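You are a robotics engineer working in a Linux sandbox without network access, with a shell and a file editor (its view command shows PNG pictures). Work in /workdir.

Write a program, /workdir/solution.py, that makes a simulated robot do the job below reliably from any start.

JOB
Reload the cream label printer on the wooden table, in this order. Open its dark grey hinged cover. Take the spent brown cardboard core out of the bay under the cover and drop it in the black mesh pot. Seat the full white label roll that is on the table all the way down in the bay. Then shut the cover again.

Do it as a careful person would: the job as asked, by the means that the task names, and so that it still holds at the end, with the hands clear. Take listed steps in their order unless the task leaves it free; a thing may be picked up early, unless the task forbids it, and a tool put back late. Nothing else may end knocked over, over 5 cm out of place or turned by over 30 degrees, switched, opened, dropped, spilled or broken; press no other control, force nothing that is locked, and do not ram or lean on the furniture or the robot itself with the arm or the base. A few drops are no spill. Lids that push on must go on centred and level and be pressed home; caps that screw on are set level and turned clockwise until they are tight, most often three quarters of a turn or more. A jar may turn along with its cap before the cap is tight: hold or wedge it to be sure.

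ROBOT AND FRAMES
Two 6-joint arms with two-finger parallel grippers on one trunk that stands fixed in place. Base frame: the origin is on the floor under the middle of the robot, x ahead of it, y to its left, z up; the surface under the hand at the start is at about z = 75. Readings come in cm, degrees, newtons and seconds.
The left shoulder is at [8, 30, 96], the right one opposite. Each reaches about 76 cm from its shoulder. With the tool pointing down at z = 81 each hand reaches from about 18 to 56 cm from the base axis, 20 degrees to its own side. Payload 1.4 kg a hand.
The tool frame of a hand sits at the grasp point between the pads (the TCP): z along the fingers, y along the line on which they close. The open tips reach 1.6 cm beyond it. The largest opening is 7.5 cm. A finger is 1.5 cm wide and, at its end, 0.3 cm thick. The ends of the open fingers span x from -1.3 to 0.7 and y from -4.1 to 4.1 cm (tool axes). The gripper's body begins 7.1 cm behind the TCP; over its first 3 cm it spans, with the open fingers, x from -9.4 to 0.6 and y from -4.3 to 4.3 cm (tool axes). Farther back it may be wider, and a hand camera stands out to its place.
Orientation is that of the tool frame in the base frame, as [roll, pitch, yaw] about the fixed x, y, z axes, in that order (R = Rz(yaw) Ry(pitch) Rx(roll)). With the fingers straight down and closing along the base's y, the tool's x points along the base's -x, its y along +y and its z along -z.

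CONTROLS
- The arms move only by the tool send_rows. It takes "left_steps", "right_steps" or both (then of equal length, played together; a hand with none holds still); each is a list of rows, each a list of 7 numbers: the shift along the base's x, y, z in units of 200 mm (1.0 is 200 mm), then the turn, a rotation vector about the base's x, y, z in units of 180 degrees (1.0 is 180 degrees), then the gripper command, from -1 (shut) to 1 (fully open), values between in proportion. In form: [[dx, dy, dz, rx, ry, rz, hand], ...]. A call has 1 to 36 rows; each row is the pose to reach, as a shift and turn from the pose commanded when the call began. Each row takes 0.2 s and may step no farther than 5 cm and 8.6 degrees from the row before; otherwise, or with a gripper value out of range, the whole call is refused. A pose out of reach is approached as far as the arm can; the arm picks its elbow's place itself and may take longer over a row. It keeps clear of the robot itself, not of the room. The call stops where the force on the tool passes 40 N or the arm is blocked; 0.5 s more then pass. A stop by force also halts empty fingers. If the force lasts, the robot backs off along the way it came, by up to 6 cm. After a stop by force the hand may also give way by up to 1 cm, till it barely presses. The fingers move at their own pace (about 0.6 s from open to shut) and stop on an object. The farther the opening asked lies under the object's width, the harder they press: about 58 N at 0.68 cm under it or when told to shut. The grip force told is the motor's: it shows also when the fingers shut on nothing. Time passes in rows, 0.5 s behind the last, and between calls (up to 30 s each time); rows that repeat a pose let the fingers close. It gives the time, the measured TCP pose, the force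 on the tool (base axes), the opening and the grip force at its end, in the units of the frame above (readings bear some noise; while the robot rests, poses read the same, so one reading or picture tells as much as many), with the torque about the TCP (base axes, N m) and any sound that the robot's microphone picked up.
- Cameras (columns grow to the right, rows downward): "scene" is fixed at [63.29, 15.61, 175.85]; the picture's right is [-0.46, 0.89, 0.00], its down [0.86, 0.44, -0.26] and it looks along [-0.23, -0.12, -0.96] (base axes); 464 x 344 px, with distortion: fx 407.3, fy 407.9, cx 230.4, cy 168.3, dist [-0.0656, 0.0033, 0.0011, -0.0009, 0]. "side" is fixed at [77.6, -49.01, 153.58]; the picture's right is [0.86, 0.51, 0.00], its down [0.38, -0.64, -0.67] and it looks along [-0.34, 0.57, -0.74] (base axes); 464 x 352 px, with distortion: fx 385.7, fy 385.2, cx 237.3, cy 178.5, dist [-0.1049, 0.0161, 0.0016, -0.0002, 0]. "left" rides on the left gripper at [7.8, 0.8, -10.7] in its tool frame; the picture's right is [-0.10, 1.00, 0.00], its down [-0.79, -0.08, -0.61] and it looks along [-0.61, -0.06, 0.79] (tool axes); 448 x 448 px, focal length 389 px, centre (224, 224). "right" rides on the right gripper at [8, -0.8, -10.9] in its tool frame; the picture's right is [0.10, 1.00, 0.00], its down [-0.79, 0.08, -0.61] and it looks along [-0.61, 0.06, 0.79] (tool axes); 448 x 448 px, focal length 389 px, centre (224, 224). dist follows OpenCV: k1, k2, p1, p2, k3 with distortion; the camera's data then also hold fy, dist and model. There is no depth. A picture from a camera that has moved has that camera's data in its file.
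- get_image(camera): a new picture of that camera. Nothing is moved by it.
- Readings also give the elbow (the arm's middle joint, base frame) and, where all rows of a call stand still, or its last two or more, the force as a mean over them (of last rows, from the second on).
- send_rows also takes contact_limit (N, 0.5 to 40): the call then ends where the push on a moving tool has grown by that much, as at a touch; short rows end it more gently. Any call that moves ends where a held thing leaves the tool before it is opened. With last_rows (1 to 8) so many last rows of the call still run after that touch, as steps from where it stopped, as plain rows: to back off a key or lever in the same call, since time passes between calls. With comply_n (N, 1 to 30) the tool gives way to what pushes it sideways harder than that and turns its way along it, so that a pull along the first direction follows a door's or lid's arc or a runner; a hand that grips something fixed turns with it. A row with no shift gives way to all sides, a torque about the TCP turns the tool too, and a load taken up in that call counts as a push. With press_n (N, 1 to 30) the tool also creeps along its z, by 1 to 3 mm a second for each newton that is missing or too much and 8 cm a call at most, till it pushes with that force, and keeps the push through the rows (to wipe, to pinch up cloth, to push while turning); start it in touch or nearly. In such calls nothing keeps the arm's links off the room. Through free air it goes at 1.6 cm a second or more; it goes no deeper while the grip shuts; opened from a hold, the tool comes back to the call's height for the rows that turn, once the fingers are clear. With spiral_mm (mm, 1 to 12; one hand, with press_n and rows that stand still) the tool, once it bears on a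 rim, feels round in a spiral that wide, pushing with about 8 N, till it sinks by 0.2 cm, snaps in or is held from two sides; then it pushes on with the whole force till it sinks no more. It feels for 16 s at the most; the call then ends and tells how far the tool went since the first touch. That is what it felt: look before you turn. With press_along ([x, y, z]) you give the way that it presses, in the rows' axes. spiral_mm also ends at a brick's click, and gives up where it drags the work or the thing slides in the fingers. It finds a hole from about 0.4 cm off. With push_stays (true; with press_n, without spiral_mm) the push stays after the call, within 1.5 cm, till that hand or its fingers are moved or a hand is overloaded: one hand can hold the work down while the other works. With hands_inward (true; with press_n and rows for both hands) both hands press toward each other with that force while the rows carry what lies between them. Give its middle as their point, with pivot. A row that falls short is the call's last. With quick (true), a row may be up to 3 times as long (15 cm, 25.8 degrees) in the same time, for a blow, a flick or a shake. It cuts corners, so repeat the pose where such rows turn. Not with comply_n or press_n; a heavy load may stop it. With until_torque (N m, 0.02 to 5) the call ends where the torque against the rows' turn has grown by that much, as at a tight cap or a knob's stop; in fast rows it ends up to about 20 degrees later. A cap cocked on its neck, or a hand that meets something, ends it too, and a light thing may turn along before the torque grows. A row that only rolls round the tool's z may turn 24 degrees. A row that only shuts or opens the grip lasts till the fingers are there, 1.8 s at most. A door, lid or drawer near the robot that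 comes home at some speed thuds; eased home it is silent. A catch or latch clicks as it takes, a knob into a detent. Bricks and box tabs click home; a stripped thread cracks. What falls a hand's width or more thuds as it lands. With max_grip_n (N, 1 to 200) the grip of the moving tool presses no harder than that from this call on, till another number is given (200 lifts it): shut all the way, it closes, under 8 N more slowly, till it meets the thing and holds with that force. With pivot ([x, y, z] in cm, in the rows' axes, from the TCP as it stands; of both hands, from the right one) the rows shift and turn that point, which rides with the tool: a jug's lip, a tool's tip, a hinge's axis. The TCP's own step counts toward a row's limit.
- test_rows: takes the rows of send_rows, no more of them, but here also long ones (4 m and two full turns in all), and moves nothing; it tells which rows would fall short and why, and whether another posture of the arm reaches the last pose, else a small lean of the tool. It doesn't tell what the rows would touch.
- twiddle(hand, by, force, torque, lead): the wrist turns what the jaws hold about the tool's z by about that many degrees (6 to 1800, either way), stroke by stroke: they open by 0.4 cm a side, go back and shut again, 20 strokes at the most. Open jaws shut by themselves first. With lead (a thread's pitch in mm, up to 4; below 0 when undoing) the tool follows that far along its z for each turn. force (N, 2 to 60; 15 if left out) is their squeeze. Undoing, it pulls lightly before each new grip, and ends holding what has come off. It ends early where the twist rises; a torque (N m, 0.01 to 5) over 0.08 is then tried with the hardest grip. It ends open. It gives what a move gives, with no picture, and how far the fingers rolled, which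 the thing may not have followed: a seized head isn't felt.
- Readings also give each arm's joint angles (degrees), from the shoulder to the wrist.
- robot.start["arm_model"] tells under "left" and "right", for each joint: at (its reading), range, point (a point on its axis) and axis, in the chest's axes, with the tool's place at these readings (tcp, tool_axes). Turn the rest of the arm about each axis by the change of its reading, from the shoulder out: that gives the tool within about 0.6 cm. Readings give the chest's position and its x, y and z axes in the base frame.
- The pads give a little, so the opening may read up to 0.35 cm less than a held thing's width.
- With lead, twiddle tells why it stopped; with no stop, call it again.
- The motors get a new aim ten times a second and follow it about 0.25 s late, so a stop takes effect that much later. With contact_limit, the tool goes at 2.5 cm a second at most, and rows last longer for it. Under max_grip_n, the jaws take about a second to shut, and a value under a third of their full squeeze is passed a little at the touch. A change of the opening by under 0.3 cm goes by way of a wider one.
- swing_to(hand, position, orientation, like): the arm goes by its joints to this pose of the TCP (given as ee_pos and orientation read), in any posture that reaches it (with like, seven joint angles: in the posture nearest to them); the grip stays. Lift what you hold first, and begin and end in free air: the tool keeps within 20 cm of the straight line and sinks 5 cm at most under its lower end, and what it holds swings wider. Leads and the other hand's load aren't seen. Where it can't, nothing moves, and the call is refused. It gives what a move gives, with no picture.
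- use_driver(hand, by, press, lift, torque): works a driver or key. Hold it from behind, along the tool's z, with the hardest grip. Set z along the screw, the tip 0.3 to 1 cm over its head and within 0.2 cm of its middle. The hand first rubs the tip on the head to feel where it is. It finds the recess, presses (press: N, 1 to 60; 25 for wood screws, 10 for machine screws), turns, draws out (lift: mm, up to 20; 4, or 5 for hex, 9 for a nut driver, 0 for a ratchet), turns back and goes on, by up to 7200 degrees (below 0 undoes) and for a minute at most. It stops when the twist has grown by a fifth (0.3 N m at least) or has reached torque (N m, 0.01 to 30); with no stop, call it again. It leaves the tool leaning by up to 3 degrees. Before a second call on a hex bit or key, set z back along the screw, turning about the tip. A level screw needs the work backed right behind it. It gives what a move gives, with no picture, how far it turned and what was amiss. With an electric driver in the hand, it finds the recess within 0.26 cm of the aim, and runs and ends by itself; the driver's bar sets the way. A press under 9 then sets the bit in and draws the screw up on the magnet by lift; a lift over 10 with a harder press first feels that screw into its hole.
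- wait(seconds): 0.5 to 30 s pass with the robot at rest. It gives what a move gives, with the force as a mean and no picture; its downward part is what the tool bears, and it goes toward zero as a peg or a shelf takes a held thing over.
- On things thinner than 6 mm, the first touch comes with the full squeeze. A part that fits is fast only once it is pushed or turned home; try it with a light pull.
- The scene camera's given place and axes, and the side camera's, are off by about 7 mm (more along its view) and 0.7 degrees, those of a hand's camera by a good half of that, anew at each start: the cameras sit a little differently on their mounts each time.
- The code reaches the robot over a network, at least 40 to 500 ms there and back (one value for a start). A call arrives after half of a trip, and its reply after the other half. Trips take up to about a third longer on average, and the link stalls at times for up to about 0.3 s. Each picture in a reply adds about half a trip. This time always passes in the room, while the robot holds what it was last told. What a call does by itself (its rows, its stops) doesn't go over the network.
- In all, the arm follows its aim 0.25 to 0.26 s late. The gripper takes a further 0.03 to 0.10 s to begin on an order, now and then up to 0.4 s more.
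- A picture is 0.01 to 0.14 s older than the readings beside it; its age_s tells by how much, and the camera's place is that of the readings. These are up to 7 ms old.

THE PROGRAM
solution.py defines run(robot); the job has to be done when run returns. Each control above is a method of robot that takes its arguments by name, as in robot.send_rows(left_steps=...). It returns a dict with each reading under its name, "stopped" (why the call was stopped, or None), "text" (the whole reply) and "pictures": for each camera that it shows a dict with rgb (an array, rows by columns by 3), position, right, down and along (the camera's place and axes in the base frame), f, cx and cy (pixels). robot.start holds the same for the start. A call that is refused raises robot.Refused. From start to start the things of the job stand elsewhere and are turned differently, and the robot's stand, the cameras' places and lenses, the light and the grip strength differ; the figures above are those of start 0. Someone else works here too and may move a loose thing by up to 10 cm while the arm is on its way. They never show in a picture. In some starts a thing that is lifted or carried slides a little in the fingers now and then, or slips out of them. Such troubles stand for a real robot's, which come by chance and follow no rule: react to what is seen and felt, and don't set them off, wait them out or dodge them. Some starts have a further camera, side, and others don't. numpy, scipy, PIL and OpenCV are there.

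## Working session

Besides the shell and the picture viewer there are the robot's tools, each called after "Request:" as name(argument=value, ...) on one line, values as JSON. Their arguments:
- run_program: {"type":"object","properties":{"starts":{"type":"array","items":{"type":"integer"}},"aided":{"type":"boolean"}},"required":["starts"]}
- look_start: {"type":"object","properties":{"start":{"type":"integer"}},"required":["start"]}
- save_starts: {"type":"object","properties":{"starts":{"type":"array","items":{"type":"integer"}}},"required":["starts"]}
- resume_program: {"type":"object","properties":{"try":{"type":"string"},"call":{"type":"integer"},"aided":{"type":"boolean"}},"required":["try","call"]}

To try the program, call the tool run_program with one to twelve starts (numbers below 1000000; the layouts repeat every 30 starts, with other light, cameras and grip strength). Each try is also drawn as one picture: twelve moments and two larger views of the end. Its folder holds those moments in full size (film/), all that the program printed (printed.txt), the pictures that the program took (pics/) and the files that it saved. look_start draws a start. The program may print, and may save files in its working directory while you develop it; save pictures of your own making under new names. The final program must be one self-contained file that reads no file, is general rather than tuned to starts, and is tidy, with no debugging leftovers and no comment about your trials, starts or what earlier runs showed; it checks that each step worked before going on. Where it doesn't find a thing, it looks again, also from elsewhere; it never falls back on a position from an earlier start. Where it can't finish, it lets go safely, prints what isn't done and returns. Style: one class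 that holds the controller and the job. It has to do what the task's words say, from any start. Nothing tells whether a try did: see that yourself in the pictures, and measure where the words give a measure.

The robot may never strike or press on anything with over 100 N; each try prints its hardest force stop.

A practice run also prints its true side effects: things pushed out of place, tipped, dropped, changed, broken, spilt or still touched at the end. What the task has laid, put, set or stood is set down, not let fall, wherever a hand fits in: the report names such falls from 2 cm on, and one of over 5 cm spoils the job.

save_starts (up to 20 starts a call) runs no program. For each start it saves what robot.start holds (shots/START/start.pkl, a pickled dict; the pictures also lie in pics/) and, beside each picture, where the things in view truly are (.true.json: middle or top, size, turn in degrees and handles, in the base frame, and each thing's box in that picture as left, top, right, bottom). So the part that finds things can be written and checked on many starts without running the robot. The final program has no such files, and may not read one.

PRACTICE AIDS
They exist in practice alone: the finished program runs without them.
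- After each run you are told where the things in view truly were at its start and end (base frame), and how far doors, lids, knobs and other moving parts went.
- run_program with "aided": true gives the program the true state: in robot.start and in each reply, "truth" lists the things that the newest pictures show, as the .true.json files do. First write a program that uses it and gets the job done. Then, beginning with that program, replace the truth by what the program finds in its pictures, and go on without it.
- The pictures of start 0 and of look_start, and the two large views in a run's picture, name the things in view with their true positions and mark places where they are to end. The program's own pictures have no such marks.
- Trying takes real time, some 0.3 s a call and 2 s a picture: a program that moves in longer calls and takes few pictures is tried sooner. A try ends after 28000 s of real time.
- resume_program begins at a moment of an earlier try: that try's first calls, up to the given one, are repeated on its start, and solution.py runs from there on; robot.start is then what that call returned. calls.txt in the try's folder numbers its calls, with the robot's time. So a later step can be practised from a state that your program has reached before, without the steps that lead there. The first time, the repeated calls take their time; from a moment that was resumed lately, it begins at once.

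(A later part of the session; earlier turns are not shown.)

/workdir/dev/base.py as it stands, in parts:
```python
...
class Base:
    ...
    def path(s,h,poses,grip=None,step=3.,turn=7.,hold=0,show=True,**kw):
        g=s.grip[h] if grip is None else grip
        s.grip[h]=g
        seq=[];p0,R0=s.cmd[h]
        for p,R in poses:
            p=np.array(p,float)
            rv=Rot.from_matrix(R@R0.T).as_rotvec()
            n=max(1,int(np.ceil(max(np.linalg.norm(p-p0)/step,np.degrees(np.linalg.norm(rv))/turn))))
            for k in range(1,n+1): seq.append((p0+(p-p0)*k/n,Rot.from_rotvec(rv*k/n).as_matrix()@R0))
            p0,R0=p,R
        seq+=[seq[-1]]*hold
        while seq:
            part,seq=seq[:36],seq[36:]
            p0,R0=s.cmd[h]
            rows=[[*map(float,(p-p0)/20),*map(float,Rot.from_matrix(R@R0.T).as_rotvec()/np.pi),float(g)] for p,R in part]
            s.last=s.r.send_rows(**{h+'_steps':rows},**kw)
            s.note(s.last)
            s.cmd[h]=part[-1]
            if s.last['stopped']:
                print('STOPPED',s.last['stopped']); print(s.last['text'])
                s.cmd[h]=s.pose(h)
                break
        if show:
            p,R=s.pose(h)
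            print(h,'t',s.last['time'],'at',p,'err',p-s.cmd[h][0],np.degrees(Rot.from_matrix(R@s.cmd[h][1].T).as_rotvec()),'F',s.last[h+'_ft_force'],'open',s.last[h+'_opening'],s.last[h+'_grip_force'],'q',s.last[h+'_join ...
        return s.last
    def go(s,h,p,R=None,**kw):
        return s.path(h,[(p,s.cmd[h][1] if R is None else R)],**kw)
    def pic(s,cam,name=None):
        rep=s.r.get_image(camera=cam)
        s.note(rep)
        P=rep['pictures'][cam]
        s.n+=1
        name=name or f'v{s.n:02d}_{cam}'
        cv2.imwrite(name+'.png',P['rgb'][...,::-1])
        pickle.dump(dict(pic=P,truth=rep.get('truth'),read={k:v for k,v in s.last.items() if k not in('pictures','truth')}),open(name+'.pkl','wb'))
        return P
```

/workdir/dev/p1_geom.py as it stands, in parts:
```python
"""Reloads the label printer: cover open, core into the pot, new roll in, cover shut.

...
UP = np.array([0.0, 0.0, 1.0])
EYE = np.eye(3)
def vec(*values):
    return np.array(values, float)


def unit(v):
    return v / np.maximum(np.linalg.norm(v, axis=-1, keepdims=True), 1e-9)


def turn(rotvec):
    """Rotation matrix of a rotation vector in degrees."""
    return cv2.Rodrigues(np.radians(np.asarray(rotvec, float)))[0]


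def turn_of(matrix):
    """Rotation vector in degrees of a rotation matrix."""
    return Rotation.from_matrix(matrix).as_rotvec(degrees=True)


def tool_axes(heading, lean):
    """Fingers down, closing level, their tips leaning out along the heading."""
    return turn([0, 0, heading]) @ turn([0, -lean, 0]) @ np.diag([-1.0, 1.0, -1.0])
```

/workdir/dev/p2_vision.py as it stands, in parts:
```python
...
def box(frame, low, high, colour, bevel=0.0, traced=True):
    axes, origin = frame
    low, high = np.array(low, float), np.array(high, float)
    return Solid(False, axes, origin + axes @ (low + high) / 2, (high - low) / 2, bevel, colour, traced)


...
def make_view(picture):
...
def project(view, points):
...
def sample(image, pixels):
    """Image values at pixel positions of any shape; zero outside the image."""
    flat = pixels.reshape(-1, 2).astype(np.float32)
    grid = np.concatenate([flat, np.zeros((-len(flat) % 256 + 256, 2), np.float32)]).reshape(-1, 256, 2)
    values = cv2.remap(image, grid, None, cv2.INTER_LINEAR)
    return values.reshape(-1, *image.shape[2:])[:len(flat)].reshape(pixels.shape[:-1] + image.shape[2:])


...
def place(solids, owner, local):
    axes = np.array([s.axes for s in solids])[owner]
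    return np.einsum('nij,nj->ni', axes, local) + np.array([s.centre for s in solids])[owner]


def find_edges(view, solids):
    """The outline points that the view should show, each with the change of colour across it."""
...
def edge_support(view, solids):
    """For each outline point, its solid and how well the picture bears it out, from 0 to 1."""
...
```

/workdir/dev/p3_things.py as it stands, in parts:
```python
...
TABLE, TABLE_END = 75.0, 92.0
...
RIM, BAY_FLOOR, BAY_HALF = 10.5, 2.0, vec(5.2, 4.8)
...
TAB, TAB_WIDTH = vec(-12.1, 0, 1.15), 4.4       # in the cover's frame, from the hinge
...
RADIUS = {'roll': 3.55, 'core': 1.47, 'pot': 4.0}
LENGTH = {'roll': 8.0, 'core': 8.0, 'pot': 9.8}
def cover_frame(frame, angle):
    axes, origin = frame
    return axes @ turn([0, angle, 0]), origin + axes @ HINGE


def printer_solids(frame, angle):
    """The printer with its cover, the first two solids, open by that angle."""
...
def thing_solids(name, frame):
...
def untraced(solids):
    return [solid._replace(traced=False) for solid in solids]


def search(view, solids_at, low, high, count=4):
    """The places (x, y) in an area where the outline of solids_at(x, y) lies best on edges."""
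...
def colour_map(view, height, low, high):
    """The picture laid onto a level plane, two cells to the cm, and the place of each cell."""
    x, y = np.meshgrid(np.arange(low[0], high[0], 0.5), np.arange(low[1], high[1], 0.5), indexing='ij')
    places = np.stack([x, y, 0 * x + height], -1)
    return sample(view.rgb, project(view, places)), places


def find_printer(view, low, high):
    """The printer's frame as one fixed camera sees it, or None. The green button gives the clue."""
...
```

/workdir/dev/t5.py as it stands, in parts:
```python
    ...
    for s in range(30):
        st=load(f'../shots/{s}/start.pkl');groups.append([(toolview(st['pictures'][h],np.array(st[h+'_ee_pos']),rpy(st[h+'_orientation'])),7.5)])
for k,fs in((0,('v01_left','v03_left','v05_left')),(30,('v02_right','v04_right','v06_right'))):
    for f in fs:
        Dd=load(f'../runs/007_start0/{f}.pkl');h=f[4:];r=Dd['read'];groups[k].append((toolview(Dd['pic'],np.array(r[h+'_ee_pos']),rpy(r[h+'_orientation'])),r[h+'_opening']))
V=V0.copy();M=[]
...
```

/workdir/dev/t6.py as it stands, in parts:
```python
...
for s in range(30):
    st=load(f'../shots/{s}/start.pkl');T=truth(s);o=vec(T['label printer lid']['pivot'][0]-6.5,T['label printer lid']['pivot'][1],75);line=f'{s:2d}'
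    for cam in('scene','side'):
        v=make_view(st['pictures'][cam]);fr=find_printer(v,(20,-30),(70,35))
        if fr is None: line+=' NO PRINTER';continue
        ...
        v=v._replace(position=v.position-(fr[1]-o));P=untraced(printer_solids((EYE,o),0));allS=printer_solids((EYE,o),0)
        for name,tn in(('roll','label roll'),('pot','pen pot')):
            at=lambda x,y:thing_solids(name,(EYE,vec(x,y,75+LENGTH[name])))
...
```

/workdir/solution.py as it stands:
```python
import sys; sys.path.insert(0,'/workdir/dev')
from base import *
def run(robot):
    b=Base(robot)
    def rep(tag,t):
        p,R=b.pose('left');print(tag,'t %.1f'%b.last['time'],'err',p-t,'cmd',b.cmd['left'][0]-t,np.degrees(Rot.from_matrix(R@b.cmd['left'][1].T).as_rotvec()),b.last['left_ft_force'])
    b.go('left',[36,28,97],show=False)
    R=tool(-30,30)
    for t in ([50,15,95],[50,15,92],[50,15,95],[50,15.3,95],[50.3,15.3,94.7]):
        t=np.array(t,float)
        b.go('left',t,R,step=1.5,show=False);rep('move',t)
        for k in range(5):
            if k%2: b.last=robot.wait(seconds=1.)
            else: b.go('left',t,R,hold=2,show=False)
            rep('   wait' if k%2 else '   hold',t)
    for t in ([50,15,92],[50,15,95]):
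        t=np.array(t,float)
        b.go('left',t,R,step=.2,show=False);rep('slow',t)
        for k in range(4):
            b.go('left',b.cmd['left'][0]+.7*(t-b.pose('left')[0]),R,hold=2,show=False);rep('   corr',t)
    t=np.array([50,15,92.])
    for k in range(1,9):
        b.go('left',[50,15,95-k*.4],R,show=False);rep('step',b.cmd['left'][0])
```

```bash
cd /workdir/dev; cat > p4_hand.py <<'E'

# ---------------------------------------------------------------- hand and arm

# In tool axes: the spot between the pads that the job's moves steer.
PAD = vec(-0.1, 0, 0.7)
FULL_OPENING = 7.5
# The outline of a finger as the hand's camera sees it, y counted outward from its pad.
FINGER = np.array([(0.7, 1.48, -3.2), (0.72, 0.64, -1.22), (0.65, 0.2, 1.57), (0.56, -0.03, 1.59),
                   (-0.52, -0.02, 1.61), (-1.91, -0.02, 0), (-4.14, 0.13, -2.5)])


def finger(points, opening, side):
    return (np.array(points, float) + (0, opening / 2, 0)) * (1, side, 1)


def camera_offset(view, opening):
    """How far a hand camera (view in tool axes) sits from its stated place, and how sure that is."""
    points, ahead = [], []
    for side in (1, -1):
        corners = finger(FINGER, opening, side)
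        for a, b, count in zip(corners, corners[1:], (8, 10, 2, 5, 7, 8)):
            points += list(a + (b - a) * (np.arange(count)[:, None] + 0.5) / count)
            ahead += [0.05 * side * unit(b - a)] * count
    points = np.array(points)
    tangent = unit(project(view, points + ahead) - project(view, points))
    normal = np.stack([-tangent[:, 1], tangent[:, 0]], 1)
    offset = np.zeros(3)
    for step, count, gap in ((0.1, 12, 2.5), (0.025, 6, 1.2), (0.008, 5, 0.8)):
        steps = np.arange(-count, count + 1) * step
        trials = offset + np.stack(np.meshgrid(steps, steps, 2 * steps), -1).reshape(-1, 3) @ view.axes
        pixels = project(view, points - trials[:, None])
        red = cv2.GaussianBlur(view.rgb[..., 0], (0, 0), 0.6 * gap)
        outside, inside = sample(red, pixels + gap * normal), sample(red, pixels - gap * normal)
        offset = trials[np.sqrt(np.maximum(outside - inside, 0)).mean(1).argmax()]
    pixels = project(view, points - offset)
    outside, inside = (sample(view.rgb[..., 0], pixels + gap * normal) for gap in (2.5, -2.5))
    return offset, np.mean(outside > 1.25 * inside + 3)


def hand_mask(view, opening):
    """One where a hand camera (view in tool axes) looks past its own gripper."""
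    hulls = [np.array([(x, y, z) for x in (-9.4, 0.8) for y in (-8, 8) for z in (-6.3, -9)], float)]
    base = [(0.7, 3.2, -5.2), (0.7, 3.2, -7), (-6, 0.1, -4.6), (-8, 0.1, -7)]
    for side in (1, -1):
        hulls += [finger(FINGER[1:], opening, side), finger([FINGER[1], FINGER[0], FINGER[-1], *base], opening, side)]
    mask = np.ones(view.mask.shape, np.uint8)
    for hull in hulls:
        cv2.fillConvexPoly(mask, cv2.convexHull(project(view, hull).round().astype(np.int32)), 0)
    return cv2.erode(mask, np.ones((7, 7), np.uint8)).astype(np.float32)


def hand_hull(opening, camera):
    """Points of the hand, from the pad in tool axes, and the room that each should have."""
    corners = [(0.65, 0.2, 1.6, 0.7), (-0.5, 0.2, 1.6, 0.7), (0.7, 0.45, 0.2, 0.7), (-1.7, 0.45, 0.2, 0.7),
               (0.7, 0.65, -1.2, 0.8), (-2.9, 0.65, -1.2, 0.8), (0.7, 1.5, -3.2, 1), (-4.7, 1.2, -3.2, 1),
               (0.7, 3.3, -5, 1.3), (-6, 2.5, -5, 1.3), (-9.4, 2.8, -6.8, 1.3)]
    points = [finger([c[:3] for c in corners], opening, side) for side in (1, -1)]
    points.append([(-9.4, 5, -9), (-9.4, -5, -9), (-9.4, 0, -7), (-4.4, 0, -13), (-4.4, 0, -19),
                   camera, camera * (0.5, 1, 1)])
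    return np.concatenate(points) - PAD, np.array([c[3] for c in corners] * 2 + [1.5, 1.5, 1.5, 5, 6.5, 3.4, 2])


def distances(solid, points):
    """Distance of each point from the solid, negative inside."""
    local = np.abs((points - solid.centre) @ solid.axes)
    if solid.round:
        over = np.stack([np.hypot(local[..., 0], local[..., 1]), local[..., 2]], -1) - solid.half[1:]
    else:
        over = local - solid.half
    return np.linalg.norm(np.maximum(over, 0), axis=-1) + np.minimum(over.max(-1), 0)


Links = namedtuple('Links', 'base shoulder upper fore wrist to_wrist')


def arm_links(model, chest):
    point = np.array(model['point'], float) + chest
    roll = unit(np.array(model['axis'][6], float))
    centre = point[6] + roll * (roll @ (point[5] - point[6]))
    return Links(vec(*point[0, :2], point[1, 2]), np.linalg.norm(point[1, :2] - point[0, :2]),
                 np.linalg.norm(point[3] - point[1]), np.linalg.norm(point[4] - point[3]),
                 np.linalg.norm(centre - point[4]), np.array(model['tool_axes']) @ (centre - chest - model['tcp']))


def reach_slack(links, tcp, axes):
    """The room, about in cm, that a tool pose leaves to full stretch and to the wrist's stops."""
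    centre = tcp + axes @ links.to_wrist - links.base
    out = unit(centre * (1, 1, 0))
    across = np.cross(UP, out)
    aside = axes[:, 2] @ across
    link = unit(axes[:, 2] - aside * across)
    wrist = centre - links.wrist * link - links.shoulder * out
    span = np.linalg.norm(wrist)
    fold = np.arccos(np.clip((span ** 2 + links.fore ** 2 - links.upper ** 2) / (2 * span * links.fore), -1, 1))
    bend = np.degrees(np.arctan2(wrist[2], wrist @ out) - fold - np.arctan2(link[2], link @ out))
    roll = np.degrees(np.arccos(np.clip(np.cross(across, link) @ axes[:, 0], -1, 1)))
    return min(links.upper + links.fore - 1.2 - span, span - 16, (96 - bend) / 4, (108 - roll) / 4,
               (78 - abs(np.degrees(np.arcsin(np.clip(aside, -1, 1))))) / 4)

E
cat > p5_job.py <<'E'

# ---------------------------------------------------------------- controller and job

HANDS = {'left': 1, 'right': -1}
AREA = (22, -50), (74, 50)      # where on the table things are looked for
SEEN = 0.55                     # the share of its outline by which a thing counts as seen
GRIP_DEPTH = {'core': 1.3, 'roll': 1.1}
GRIP_FORCE = {'core': 25, 'roll': 45}


class Trouble(Exception):
    """A step could not be done."""


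class Reloader:
    """Steers both arms and does the job. Poses are those of the pad, as the cameras see them."""

    def __init__(self, robot):
        self.robot = robot
        self.reading = robot.start
        self.fixed_cameras = [name for name in ('scene', 'side') if name in robot.start['pictures']]
        self.camera_shift = {}
        self.links, self.aim, self.opening, self.camera = {}, {}, {}, {}
        self.shift, self.skew, self.lag = ({hand: np.zeros(3) for hand in HANDS} for _ in range(3))
        for hand in HANDS:
            self.links[hand] = arm_links(robot.start['arm_model'][hand], np.array(robot.start['chest position']))
            self.aim[hand] = self.read_pose(hand)
            self.opening[hand] = FULL_OPENING
        self.printer = None
        self.cover = 0.0
        self.things = {}
        self.held = {}
        self.clutter = []

    # ------------------------------------------------------------ poses and moves

    def read_pose(self, hand):
        axes = Rotation.from_euler('xyz', self.reading[hand + '_orientation'], degrees=True).as_matrix()
        return np.array(self.reading[hand + '_ee_pos'], float), axes

    def pose(self, hand):
        tcp, axes = self.read_pose(hand)
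        axes = turn(self.skew[hand]) @ axes
        return tcp + self.shift[hand] + axes @ PAD, axes

    def as_read(self, hand, pad, axes):
        return pad - axes @ PAD - self.shift[hand], turn(-self.skew[hand]) @ axes

    def slack(self, hand, pad, axes):
        return reach_slack(self.links[hand], *self.as_read(hand, pad, axes))

    def reachable(self, hand, spot, axes, point=np.zeros(3)):
        """The pose that puts a point of the hand on the spot, leaning more than asked only if it must."""
        for extra in range(0, 50):
            leaned = axes @ turn([0, -extra, 0])
            if self.slack(hand, spot - leaned @ point, leaned) >= 0:
                return spot - leaned @ point, leaned
        raise Trouble(f'the {hand} hand does not reach {spot.round()}')

    def play(self, hand, poses, **options):
        """Sends poses (as read) as rows. False if the robot stopped on the way."""
        grip = 2 * self.opening[hand] / FULL_OPENING - 1
        for first in range(0, len(poses), 36):
            part, (tcp, axes) = poses[first:first + 36], self.aim[hand]
            rows = [[*((p - tcp) / 20).tolist(), *(turn_of(a @ axes.T) / 180).tolist(), grip] for p, a in part]
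            self.reading = self.robot.send_rows(**{hand + '_steps': rows}, **options)
            self.aim[hand] = part[-1]
            if self.reading['stopped']:
                self.aim[hand], self.lag[hand] = self.read_pose(hand), np.zeros(3)
                return False
        return True

    def move(self, hand, way, step=2.5, **options):
        """Moves in straight lines through poses, by at most `step` a row."""
        poses, (tcp, axes) = [], self.aim[hand]
        for pose in way:
            goal, goal_axes = self.as_read(hand, *pose)
            goal = goal + self.lag[hand]
            swing = turn_of(goal_axes @ axes.T)
            count = int(max(np.linalg.norm(goal - tcp) / step, np.linalg.norm(swing) / min(7.0, 4 * step))) + 1
            poses += [(tcp + (goal - tcp) * k / count, turn(swing * k / count) @ axes) for k in range(1, count + 1)]
            tcp, axes = goal, goal_axes
        return self.play(hand, poses + poses[-1:], **options)

    def travel(self, hand, way, step=2.5):
        """A move through free air."""
        self.lag[hand] = np.zeros(3)
        if not self.move(hand, way, step):
            raise Trouble(f'the {hand} arm was stopped: {self.reading["stopped"]}')

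    def settle(self, hand, pad, axes, within=0.15, step=1.0, tries=5):
        """Goes to a pose and leads the soft arm until it is there. Gives what is left to go."""
        for _ in range(tries):
            if not self.move(hand, [(pad, axes)], step):
                break
            error = pad - self.pose(hand)[0]
            if np.linalg.norm(error) < within:
                break
            self.lag[hand] = np.clip(self.lag[hand] + 0.75 * error, (-0.8, -0.8, -1.5), (0.8, 0.8, 2.5))
        return pad - self.pose(hand)[0]

    def set_opening(self, hand, opening):
        self.opening[hand] = opening
        self.play(hand, [self.aim[hand]] * 2, max_grip_n=200)

    def grip(self, hand, force):
        """Shuts the fingers with that force and gives the opening at which they come to rest."""
        self.opening[hand] = 0.0
        for _ in range(6):
            before = self.reading[hand + '_opening']
            self.play(hand, [self.aim[hand]] * 3, max_grip_n=force)
            if abs(self.reading[hand + '_opening'] - before) < 0.05:
                break
        return self.reading[hand + '_opening']

    def bearing(self, hand, spot):
        return np.degrees(np.arctan2(*(spot - self.links[hand].base)[1::-1]))

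    def park(self, hand):
        """Lifts the hand and swings it out to its own side, out of the cameras' way."""
        side, (pad, axes) = HANDS[hand], self.pose(hand)
        home = self.links[hand].base * (1, 1, 0) + vec(18, 17 * side, TABLE + 25)
        lifted = vec(min(pad[0], 42), pad[1], max(pad[2], TABLE + 23))
        self.travel(hand, [self.reachable(hand, vec(*pad[:2], lifted[2]), axes), self.reachable(hand, lifted, axes),
                           self.reachable(hand, home, tool_axes(43 * side, 20))], 3.5)

    def grip_costs(self, hand, pads, opening, obstacles, headings, leans):
        """For each heading and lean, how cramped the hand is at the places that pads(forward) lists."""
        points, room = hand_hull(opening, self.camera[hand][0])
        costs = np.zeros((len(headings), len(leans)))
        for i, heading in enumerate(headings):
            spots = pads(turn([0, 0, heading])[:, 0])
            for j, lean in enumerate(leans):
                axes = tool_axes(heading, lean)
                hull = np.array(spots)[:, None] + points @ axes.T
                gap = np.min([distances(solid, hull) for solid in obstacles] + [hull[..., 2] - TABLE], 0)
                slack = min(self.slack(hand, spot, axes) for spot in spots)
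                costs[i, j] = ((np.maximum(room - gap, 0) ** 2).max(0).sum() + 0.1 * max(0, 2 - slack) ** 2
                               + 20 * max(0, -slack) + ((heading - self.bearing(hand, spots[0])) / 80) ** 2
                               + ((lean - 25) / 40) ** 2)
        return costs

    # ------------------------------------------------------------ looking

    def in_printer(self, x, y, z):
        return self.printer[1] + self.printer[0] @ vec(x, y, z)

    def on_cover(self, angle, point):
        axes, origin = cover_frame(self.printer, angle)
        return origin + axes @ point

    def facing(self):
        return turn_of(self.printer[0])[2]

    def solids(self, *leave_out):
        """Everything that is known to be on the table, but for what is named."""
        solids = [] if 'printer' in leave_out else printer_solids(self.printer, self.cover)
        for name, frame in self.things.items():
            if name not in leave_out:
                solids += thing_solids(name, frame)
        return solids

    def picture(self, camera):
        return self.robot.get_image(camera=camera)['pictures'][camera]

    def fixed_view(self, camera):
        view = make_view(self.picture(camera))
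        return view._replace(position=view.position + self.camera_shift.get(camera, 0))

    def calibrate(self, hand, picture):
        """Finds the hand camera's true place on the gripper from the fingers in its picture."""
        view, (tcp, axes) = make_view(picture), self.read_pose(hand)
        view = view._replace(position=axes.T @ (view.position - tcp), axes=view.axes @ axes)
        offset, seen = camera_offset(view, self.reading[hand + '_opening'])
        if hand not in self.camera or seen > self.camera[hand][2]:
            self.camera[hand] = view.position + offset, view.axes, seen

    def hand_view(self, hand):
        """A new picture of the hand's camera, as a view in tool axes."""
        view = make_view(self.picture(hand))._replace(position=self.camera[hand][0], axes=self.camera[hand][1])
        return view._replace(mask=hand_mask(view, self.reading[hand + '_opening']))

    def placed(self, hand, view, shift, skew):
        """A view in tool axes as it stands in the room, and the solids of what the hand holds."""
        tcp, axes = self.read_pose(hand)
        tcp, axes = tcp + shift, turn(skew) @ axes
        load = []
        if hand in self.held:
            name, (own, top) = self.held[hand]
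            load = untraced(thing_solids(name, (axes @ own, tcp + axes @ top)))
        return view._replace(position=tcp + axes @ view.position, axes=view.axes @ axes.T), load

    def look_at_printer(self, hand, view, cover_spread=0.5):
        """Corrects the hand's pose and the cover's angle by the printer. False if it is not seen."""
        others = untraced(self.solids('printer'))

        def scene(x):
            placed, load = self.placed(hand, view, x[:3], x[3:6])
            return placed, printer_solids(self.printer, x[6]) + others + load

        x, seen = fit(scene, [*self.shift[hand], *self.skew[hand], self.cover], [0.7] * 3 + [2.5] * 3 + [cover_spread])
        if seen > SEEN:
            self.shift[hand], self.skew[hand], self.cover = x[:3], x[3:6], x[6]
        return seen > SEEN

    def look_at_thing(self, hand, view, name, spread=0.8, tilt=2.5):
        """Corrects a standing thing's place and the hand's height and tilt. False if it is not seen."""
        others, (axes, top) = untraced(self.solids(name)), self.things[name]

        def scene(x):
            placed, load = self.placed(hand, view, vec(*self.shift[hand][:2], x[2]), vec(*x[3:], self.skew[hand][2]))
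            return placed, thing_solids(name, (axes, vec(*x[:2], top[2]))) + others + load

        x, seen = fit(scene, [*top[:2], self.shift[hand][2], *self.skew[hand][:2]],
                      [spread, spread, min(spread, 0.6), tilt, tilt])
        if seen > SEEN:
            self.things[name] = axes, vec(*x[:2], top[2])
            self.shift[hand], self.skew[hand] = vec(*self.shift[hand][:2], x[2]), vec(*x[3:], self.skew[hand][2])
        return seen > SEEN

    def look_at_load(self, hand, view):
        """Measures how the held thing sits in the fingers. False if it is not seen there."""
        name, (own, top) = self.held[hand]

        def frame(x):
            return turn([x[3], x[4], 0]) @ own, x[:3]

        x, seen = fit(lambda x: (view, thing_solids(name, frame(x))), [*top, 0, 0], [0.5, 0.15, 0.5, 1, 5])
        if seen > 0.4:
            self.held[hand] = name, frame(x)
        return seen > 0.4

    def find_standing(self, view, name):
        """Searches a view for the upright thing: the share of it that is seen, and its frame."""
        others = untraced(self.solids(name))

        def frame(x, y):
            return EYE, vec(x, y, TABLE + LENGTH[name])

        best = 0.0, None
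        for _, spot in search(view, lambda x, y: thing_solids(name, frame(x, y)), *AREA):
            if min(distances(solid, vec(*spot, TABLE + 1)) for solid in others) > RADIUS[name] - 1:
                x, seen = fit(lambda x: (view, thing_solids(name, frame(*x)) + others), spot, (0.6, 0.6))
                best = max(best, (seen, frame(*x)), key=lambda found: found[0])
        return best

    def locate(self, name):
        """Finds the roll or the pot with the fixed cameras."""
        for camera in self.camera_shift:
            seen, frame = self.find_standing(self.fixed_view(camera), name)
            if seen > 0.68:
                self.things[name] = frame
                return
        raise Trouble(f'the {name} is not to be seen')

    def find_clutter(self, view):
        """Yellow things, such as a roll of tape, as room that the hands keep out of."""
        colours, places = colour_map(view, TABLE + 8, *AREA)
        red, green, blue = np.moveaxis(colours, -1, 0)
        yellow = (green > 0.84 * red) & (blue < 0.4 * green) & (green > 40)
        count, labels = cv2.connectedComponents(cv2.morphologyEx(yellow.astype(np.uint8), cv2.MORPH_OPEN, np.ones((3, 3))))
        for label in range(1, count):
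            spots = places[labels == label]
            if len(spots) > 40:
                self.clutter.append(box((EYE, np.zeros(3)), (*spots.min(0)[:2] - 0.5, TABLE),
                                        (*spots.max(0)[:2] + 0.5, TABLE + 12), 'wood'))

    def survey(self):
        for hand in HANDS:
            self.calibrate(hand, self.robot.start['pictures'][hand])
        for hand in HANDS:
            self.park(hand)
            if self.camera[hand][2] < 0.95:
                self.calibrate(hand, self.picture(hand))
        for camera in self.fixed_cameras:
            view = self.fixed_view(camera)
            frame = find_printer(view, *AREA)
            if frame is not None:
                if self.printer is None:
                    self.printer = frame[0], vec(*frame[1][:2], TABLE)
                    self.find_clutter(view)
                self.camera_shift[camera] = self.printer[1] - frame[1]
        if self.printer is None:
            raise Trouble('the printer is not to be seen')
        for name in ('roll', 'pot'):
            self.locate(name)

    def sight_printer(self, hand, pad, axes, cover_spread=0.5):
        """Looks at the printer from a pose and, failing that, from a little farther off."""
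        for away in (vec(0, 0, 0), vec(-2, 0, 2), vec(-4, 2 * HANDS[hand], 3)):
            self.travel(hand, [self.reachable(hand, pad + self.printer[0] @ away, axes)])
            if self.look_at_printer(hand, self.hand_view(hand), cover_spread):
                return
        raise Trouble(f'the {hand} camera does not make out the printer')

    # ------------------------------------------------------------ the cover

    def lift_cover(self, hand):
        """Pinches the ends of the tab and raises the cover far enough for a finger to get under."""
        grip_point = TAB + vec(-0.1, 0, 0.65)
        axes = self.reachable(hand, self.on_cover(self.cover + 14, grip_point), tool_axes(self.facing(), 20))[1]
        self.set_opening(hand, 6.6)
        self.sight_printer(hand, self.on_cover(self.cover, grip_point) + 2.5 * UP, axes, 2)
        start = self.cover if self.cover > 3 else 0.0
        spot = self.on_cover(start, grip_point)
        self.settle(hand, spot + 0.7 * UP, axes, 0.2)
        self.look_at_printer(hand, self.hand_view(hand))
        self.settle(hand, spot, axes, 0.12, 0.4)
        if abs(self.grip(hand, 14) - TAB_WIDTH) < 0.5:
            self.lag[hand] = 0.4 * UP
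            self.move(hand, [self.reachable(hand, self.on_cover(angle, TAB) + (spot - self.on_cover(start, TAB)), axes)
                             for angle in np.arange(start + 3, 29, 3)], 0.8)
            self.cover = 26.0
        self.set_opening(hand, 6.6)
        pad, axes = self.pose(hand)
        self.travel(hand, [self.reachable(hand, pad + self.printer[0] @ vec(-0.5, 0, 2), axes)], 1)

    def push_cover_open(self, hand):
        """Sets the shut fingers under the raised cover and swings it back."""
        def at(angle, radius=11.0):
            lean = np.interp(angle, (20, 100), (50, 58))
            return self.reachable(hand, self.on_cover(angle, vec(-radius, 0, -1.3)), tool_axes(self.facing(), lean))

        start = max(self.cover - 9, 17.0)
        self.set_opening(hand, 0.3)
        self.travel(hand, [at(start + 8, 17.5), at(start, 15.5)])
        self.settle(hand, *at(start, 15.5), 0.4)
        self.move(hand, [at(angle) for angle in np.linspace(start, 100, 22)], 1.0)
        self.settle(hand, *at(103), 0.25, 0.4, 3)
        self.cover = 102.0
        self.travel(hand, [at(80)])

    def open_cover(self):
        hand = 'left'
        axes = tool_axes(self.facing(), 25)
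        self.sight_printer(hand, self.in_printer(-12, 0, RIM + 11), axes, 2)
        for _ in range(4):
            if self.cover < 20:
                self.lift_cover(hand)
                self.sight_printer(hand, self.in_printer(-11, 0, RIM + 11), axes, 12)
            if self.cover >= 20:
                self.push_cover_open(hand)
                self.set_opening(hand, FULL_OPENING)
                self.sight_printer(hand, self.in_printer(-8, 6, RIM + 10), tool_axes(self.facing() - 25, 30), 6)
            if self.cover > 97:
                self.park(hand)
                return
        raise Trouble('the cover does not open')

    # ------------------------------------------------------------ carrying

    def take(self, hand, name):
        """Shuts the fingers on the thing. True if they hold it."""
        if abs(self.grip(hand, GRIP_FORCE[name]) - 2 * RADIUS[name]) > 0.5:
            return False
        (own, top), (pad, axes) = self.things.pop(name), self.pose(hand)
        self.held[hand] = name, (axes.T @ own, (axes.T @ (top - pad) + PAD) * (1, 0, 1))
        return True

    def carrying(self, hand, foot, heading):
        """The pose in which the held thing hangs upright, if reach allows, with its foot at that place."""
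        name, (own, top) = self.held[hand]
        lean = np.degrees(np.arctan2(-own[0, 2], -own[2, 2]))
        return self.reachable(hand, foot + 2 * UP, tool_axes(heading, lean), top - own[:, 2] * (LENGTH[name] - 2) - PAD)

    def foot(self, hand):
        name, (own, top) = self.held[hand]
        pad, axes = self.pose(hand)
        return pad + axes @ (top - own[:, 2] * LENGTH[name] - PAD)

    def check_hold(self, hand):
        name = self.held[hand][0]
        if self.reading[hand + '_opening'] < 2 * RADIUS[name] - 0.8:
            del self.held[hand]
            raise Trouble(f'the {name} has slipped out of the fingers')

    def carry(self, hand, way, step=1.5):
        """Takes the held thing's foot through places, each given with the hand's heading."""
        self.move(hand, [self.carrying(hand, foot, heading) for foot, heading in way], step)
        self.check_hold(hand)

    def let_go(self, hand, opening):
        name, (own, top) = self.held.pop(hand)
        pad, axes = self.pose(hand)
        self.things[name] = axes @ own, pad + axes @ (top - PAD)
        self.set_opening(hand, opening)

    # ------------------------------------------------------------ the core

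    def take_core(self, hand):
        self.things['core'] = EYE, self.in_printer(0, 0, BAY_FLOOR + LENGTH['core'])
        self.sight_printer(hand, self.in_printer(-8, 6 * HANDS[hand], RIM + 10),
                           tool_axes(self.facing() - 30 * HANDS[hand], 30), 2)
        self.set_opening(hand, 5.4)
        headings, leans = self.facing() - HANDS[hand] * np.arange(0, 71, 5), np.arange(18, 48, 2)
        spot = self.things['core'][1] - GRIP_DEPTH['core'] * UP
        costs = self.grip_costs(hand, lambda _: [spot, spot + 2 * UP], 5.4, self.solids('core'), headings, leans)
        i, j = np.unravel_index(costs.argmin(), costs.shape)
        axes, back = tool_axes(headings[i], leans[j]), turn([0, 0, headings[i]])[:, 0]
        self.sight_printer(hand, spot - 2 * back + 6 * UP, axes)
        for height in (3.3, 1.6):
            self.settle(hand, *self.reachable(hand, self.things['core'][1] + (height - GRIP_DEPTH['core']) * UP, axes), 0.25)
            view = self.hand_view(hand)
            self.look_at_printer(hand, view)
            if not self.look_at_thing(hand, view, 'core', 0.5, 0.3):
                raise Trouble('the core is not to be seen')
        self.settle(hand, self.things['core'][1] - GRIP_DEPTH['core'] * UP, axes, 0.15, 0.6)
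        if not self.take(hand, 'core'):
            raise Trouble('the core was missed')
        return headings[i]

    def remove_core(self):
        hand = 'right'
        heading = self.take_core(hand)
        foot, height = self.foot(hand), TABLE + RIM + 2.2
        self.lag[hand] = 0.5 * UP
        self.carry(hand, [(vec(*foot[:2], z), heading) for z in np.linspace(foot[2] + 1, height, 5)], 1.0)
        self.look_at_load(hand, self.hand_view(hand))
        pot = self.things['pot'][1]
        over = self.bearing(hand, pot)
        forward = turn([0, 0, over])[:, 0]
        self.carry(hand, [(self.in_printer(-4, 0, height - TABLE), heading),
                          (self.in_printer(-4, 11 * HANDS[hand], height - TABLE), heading),
                          (vec(*pot[:2], height) - 7 * forward, over)])
        view = self.hand_view(hand)
        self.look_at_load(hand, view)
        if not self.look_at_thing(hand, view, 'pot', 1.2):
            raise Trouble('the pot is not to be seen')
        for z in (LENGTH['pot'] + 1.5, 6, 1.8):
            self.settle(hand, *self.carrying(hand, vec(*self.things['pot'][1][:2], TABLE + z), over), 0.3)
            self.check_hold(hand)
            self.look_at_thing(hand, self.hand_view(hand), 'pot', 0.5, 1)
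        self.let_go(hand, 4.2)
        pad, axes = self.pose(hand)
        self.travel(hand, [self.reachable(hand, pad + 6 * UP, axes)], 1)
        self.hand_view(hand)
        del self.things['core']
        self.park(hand)

    # ------------------------------------------------------------ the roll

    def take_roll(self, hand):
        self.locate('roll')
        drop = GRIP_DEPTH['roll'] * UP
        spot, seat = self.things['roll'][1] - drop, self.in_printer(0, 0, BAY_FLOOR + LENGTH['roll']) - drop
        obstacles, leans = self.solids('roll') + self.clutter, np.arange(18, 48, 2)
        headings = self.bearing(hand, spot) + np.arange(-60, 61, 5)
        costs = self.grip_costs(hand, lambda forward: [spot, spot - 3.5 * forward], FULL_OPENING, obstacles, headings, leans)
        bay_headings = self.facing() - HANDS[hand] * np.arange(0, 61, 5)
        bay_costs = self.grip_costs(hand, lambda _: [seat, seat + 2 * UP], FULL_OPENING, obstacles, bay_headings, leans)
        j = (costs.min(0) + bay_costs.min(0)).argmin()
        heading = headings[costs[:, j].argmin()]
        axes, forward = tool_axes(heading, leans[j]), turn([0, 0, heading])[:, 0]
        self.set_opening(hand, FULL_OPENING)
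        self.travel(hand, [self.reachable(hand, spot - 6 * forward + 14 * UP, axes),
                           self.reachable(hand, spot - 4.5 * forward + 7 * UP, axes)])
        for back, up in ((3.5, 3), (3.5, 0), (1.8, 0), (0, 0)):
            if not self.look_at_thing(hand, self.hand_view(hand), 'roll', 1.0 if up else 0.4, 2.5 if up else 1):
                raise Trouble('the roll is not to be seen')
            self.settle(hand, self.things['roll'][1] - drop - back * forward + up * UP, axes, 0.3 if up else 0.12, 0.6)
        self.look_at_thing(hand, self.hand_view(hand), 'roll', 0.4, 1)
        if not self.take(hand, 'roll'):
            raise Trouble('the roll was missed')
        return heading, bay_headings[bay_costs[:, j].argmin()]

    def load_roll(self):
        hand = 'left'
        heading, bay_heading = self.take_roll(hand)
        foot, height = self.foot(hand), RIM + 2.2
        self.lag[hand] = 1.0 * UP
        self.carry(hand, [(vec(*foot[:2], z), heading) for z in np.linspace(foot[2] + 1, TABLE + height, 5)], 1.0)
        self.look_at_load(hand, self.hand_view(hand))
        x, y, _ = self.printer[0].T @ (foot - self.printer[1])
        self.carry(hand, [(self.in_printer(min(x, -4), y, height), heading), (self.in_printer(-4, 4, height), bay_heading)])
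        for z in (height - 0.8, RIM - 2, BAY_FLOOR + 2):
            view = self.hand_view(hand)
            self.look_at_load(hand, view)
            self.look_at_printer(hand, view)
            self.settle(hand, *self.carrying(hand, self.in_printer(0, 0, z), bay_heading), 0.25, 0.8)
            self.check_hold(hand)
        view = self.hand_view(hand)
        self.look_at_load(hand, view)
        self.look_at_printer(hand, view)
        self.settle(hand, *self.carrying(hand, self.in_printer(0, 0, BAY_FLOOR - 0.3), bay_heading), 0.15, 0.4, 4)
        self.let_go(hand, FULL_OPENING)
        pad, axes = self.pose(hand)
        self.move(hand, [self.reachable(hand, pad + 2 * UP, axes), self.reachable(hand, pad + 5 * UP, axes)], 0.6)
        self.sight_printer(hand, pad + self.printer[0] @ vec(-4, 2, 8), axes)

    # ------------------------------------------------------------ shutting

    def shut_cover(self):
        hand = 'left'
        side = HANDS[hand]

        def at(angle, above, aside=4.8):
            heading = self.facing() - side * np.interp(angle, (0, 70), (45, 65))
            lean = np.interp(angle, (10, 80), (35, 75))
            return self.reachable(hand, self.on_cover(angle, vec(-9.5, side * aside, above)), tool_axes(heading, lean))

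        self.set_opening(hand, 0.3)
        start = self.cover
        front = self.reachable(hand, self.in_printer(-2, 13 * side, RIM + 13), at(start, 3)[1])
        self.travel(hand, [front, at(start, 0, 12), at(start, 3.2, 10), at(start, 3.2)], 2)
        self.move(hand, [at(angle, 1.6) for angle in np.linspace(start, 12, 20)], 1.0)
        self.move(hand, [at(angle, 1.4) for angle in np.linspace(10, 0, 10)], 0.3)
        self.settle(hand, *at(0, 1.25), 0.15, 0.2, 4)
        self.travel(hand, [at(0, 6)], 1)
        self.cover = 0.0
        self.set_opening(hand, FULL_OPENING)
        self.sight_printer(hand, self.in_printer(-9, 5, RIM + 7), tool_axes(self.facing() - 25, 30), 5)
        self.park(hand)

    def run(self):
        steps = [('finding the things', self.survey), ('opening the cover', self.open_cover),
                 ('dropping the core in the pot', self.remove_core), ('seating the roll', self.load_roll),
                 ('shutting the cover', self.shut_cover)]
        for k, (_, step) in enumerate(steps):
            try:
                step()
            except (Trouble, self.robot.Refused) as trouble:
                print(f'Stopped: {trouble}. Not done: ' + ', '.join(name for name, _ in steps[k:]) + '.')
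                return
        print('The printer is reloaded and its cover is shut.')


def run(robot):
    Reloader(robot).run()
E
cat > dbg.py <<'E'


# ======== development logging (not part of the final program)
import pickle, sys, time, traceback
np.set_printoptions(precision=2, suppress=True, linewidth=200)
_LOG = open('log.txt', 'w'); _S = {'n': 0, 'fit': None, 'truth': {}, 'call': 0}
def _log(*a): print(*a, file=_LOG, flush=True)
def _draw(view, solids, label):
    im = (np.clip(255 * (view.rgb / 255.) ** .7, 0, 255) * (.6 + .4 * view.mask[..., None])).astype(np.uint8)[..., ::-1].copy()
    e = find_edges(view, solids)
    if len(e.owner):
        px = project(view, place(solids, e.owner, e.local)); sup = edge_support(view, solids)[1]
        for p, s in zip(px, sup): cv2.circle(im, tuple((p * 8).astype(int).tolist()), 8, (0, int(255 * s), int(255 * (1 - s))), -1, cv2.LINE_AA, 3)
    if im.shape[0] == im.shape[1]: im = im[::-1, ::-1].copy()
    cv2.putText(im, label, (3, 14), 0, .45, (0, 255, 255), 1)
    return im
_fit = fit
def fit(scene, prior, spread):
    x, seen = _fit(scene, prior, spread)
    _S['n'] += 1; who = sys._getframe(1).f_code.co_name
    v, so = scene(x)
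    _log(f'  fit{_S["n"]:03d} {who} seen {seen:.2f} n {len(edge_support(v, so)[1])} x', x, 'dx', x - np.array(prior))
    cv2.imwrite(f'f{_S["n"]:03d}_{who}.jpg', _draw(v, so, f'{_S["n"]} {who} {seen:.2f}'))
    return x, seen
class _Spy:
    def __init__(s, robot): s.r = robot; s.Refused = robot.Refused; s.start = robot.start
    def __getattr__(s, name):
        f = getattr(s.r, name)
        def g(**kw):
            rep = f(**kw); _S['call'] += 1
            for t in rep.get('truth') or []:
                k = t['name']
                if k in ('label printer lid', 'label roll', 'spent label core', 'pen pot', 'label printer'):
                    v = t['now'] if 'now' in t else (tuple(t['centre']), t.get('tilt'))
                    if _S['truth'].get(k) != v: _log('      TRUTH', k, v); _S['truth'][k] = v
            if name == 'send_rows':
                h = 'left' if 'left_steps' in kw else 'right'
                extra = [l for l in rep['text'].split('\n') if not l.startswith(('left', 'right', 'time', 'chest'))]
                st = [fr.name for fr in traceback.extract_stack()[:-1] if fr.name not in ('play', 'move', 'run', 'g')][-2:]
                _log(f'c{_S["call"]} t{rep["time"]} {h[0]} {"/".join(st)} n{len(kw[h + "_steps"])}', rep[h + '_ee_pos'], rep[h + '_orientation'], 'F', rep[h + '_ft_force'], 'o', rep[h + '_opening'], rep[h + '_grip_force'], 'q4', rep[h + '_joint angles'][3], 'lag', _S['job'].lag[h], *extra)
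                if rep['stopped'] or extra: print(f'c{_S["call"]}', st, rep['stopped'], extra)
            elif name == 'get_image':
                j = _S['job']; _log(f'c{_S["call"]} image {kw["camera"]}')
                pickle.dump(dict(pic=rep['pictures'][kw['camera']], state={k: v for k, v in j.__dict__.items() if k not in ('robot', 'reading', 'links', 'clutter')}, reading={k: v for k, v in j.reading.items() if k not in ('pictures', 'truth')}, truth=rep.get('truth')), open(f's{_S["call"]:03d}_{kw["camera"]}.pkl', 'wb'))
            return rep
        return g
_Trouble_init = Trouble.__init__
def _ti(self, *a): _Trouble_init(self, *a); _log('TROUBLE', *a); print(f'c{_S["call"]} trouble:', *a)
Trouble.__init__ = _ti
def run(robot):
    job = _S['job'] = Reloader(_Spy(robot))
    job.run()
    _log('cover', job.cover, 'camera', {h: (c[0], c[2]) for h, c in job.camera.items()}, 'clutter', [(c.centre, c.half) for c in job.clutter])
E
cat > build.sh <<'E'
#!/bin/bash
cd /workdir/dev; cat p1_geom.py p2_vision.py p3_things.py p4_hand.py p5_job.py > ../solution.py
for f in "$@"; do cat $f >> ../solution.py; done
python3 -c "import ast;ast.parse(open('/workdir/solution.py').read())"
E
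chmod +x build.sh; ./build.sh dbg.py; sed -i 's/p\[123\]_/p[12345]_/' lib.py
cat > t7.py <<'E'
from lib import *
class R: 
    Refused=Exception
for s in (0,5,13,16,6):
    r=R();r.start=load(f'../shots/{s}/start.pkl');j=Reloader(r);t=time.time()
    for h in HANDS: j.calibrate(h,r.start['pictures'][h])
    print(s,[(c[0],round(c[2],2)) for c in j.camera.values()],time.time()-t)
print(j.links['left'],reach_slack(j.links['right'],vec(50.08,.14,93.23),tool_axes(35,20)),reach_slack(j.links['left'],*j.read_pose('left')))
j.printer=(EYE,vec(58.2,3,75));j.cover=102
for h,o,z in(('right',5.4,8.7),('left',7.5,8.9)):
  for P in((58.2,3),(58.2,-2),(53.2,8),(48.2,3)):
    j.printer=(EYE,vec(*P,75));H=-HANDS[h]*np.arange(0,71,5);L=np.arange(18,48,2);sp=j.in_printer(0,0,z);t=time.time()
    c=j.grip_costs(h,lambda _:[sp,sp+2*UP],o,j.solids(),H,L);a,b=np.unravel_index(c.argmin(),c.shape);print(h,P,H[a],L[b],c.min().round(2),round(time.time()-t,2))
E
python3 t7.py
```

```text
0 [(array([  8.48,   0.83, -11.52]), np.float64(0.99)), (array([  7.8 ,  -0.93, -10.77]), np.float64(0.94))] 0.4968569278717041
5 [(array([  8.23,   0.65, -10.85]), np.float64(1.0)), (array([  7.86,  -1.19, -10.67]), np.float64(1.0))] 0.38884568214416504
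13 [(array([  7.89,   0.62, -10.86]), np.float64(0.98)), (array([  7.95,  -1.34, -10.07]), np.float64(1.0))] 0.3543403148651123
16 [(array([  7.86,   0.52, -10.74]), np.float64(1.0)), (array([  7.95,  -0.59, -11.22]), np.float64(0.98))] 0.3598179817199707
6 [(array([  8.19,   1.09, -11.49]), np.float64(0.95)), (array([  7.67,  -0.97, -10.72]), np.float64(0.99))] 0.3626096248626709
Links(base=array([ 6.01, 30.01, 96.  ]), shoulder=np.float64(2.000024999843752), upper=np.float64(26.399157183516298), fore=np.float64(25.222499876102685), wrist=np.float64(7.395668386183413), to_wrist=array([ -4.4 ,   0.01, -16.63])) -1.4612636787526014 5.573733777935722
right (58.2, 3) 45 38 0.37 0.13
right (58.2, -2) 35 34 0.07 0.13
right (53.2, 8) 40 36 0.15 0.13
right (48.2, 3) 35 30 0.02 0.13
left (58.2, 3) -50 36 0.21 0.13
left (58.2, -2) -50 40 0.31 0.13
left (53.2, 8) -50 36 0.23 0.13
left (48.2, 3) -50 36 0.18 0.13
```

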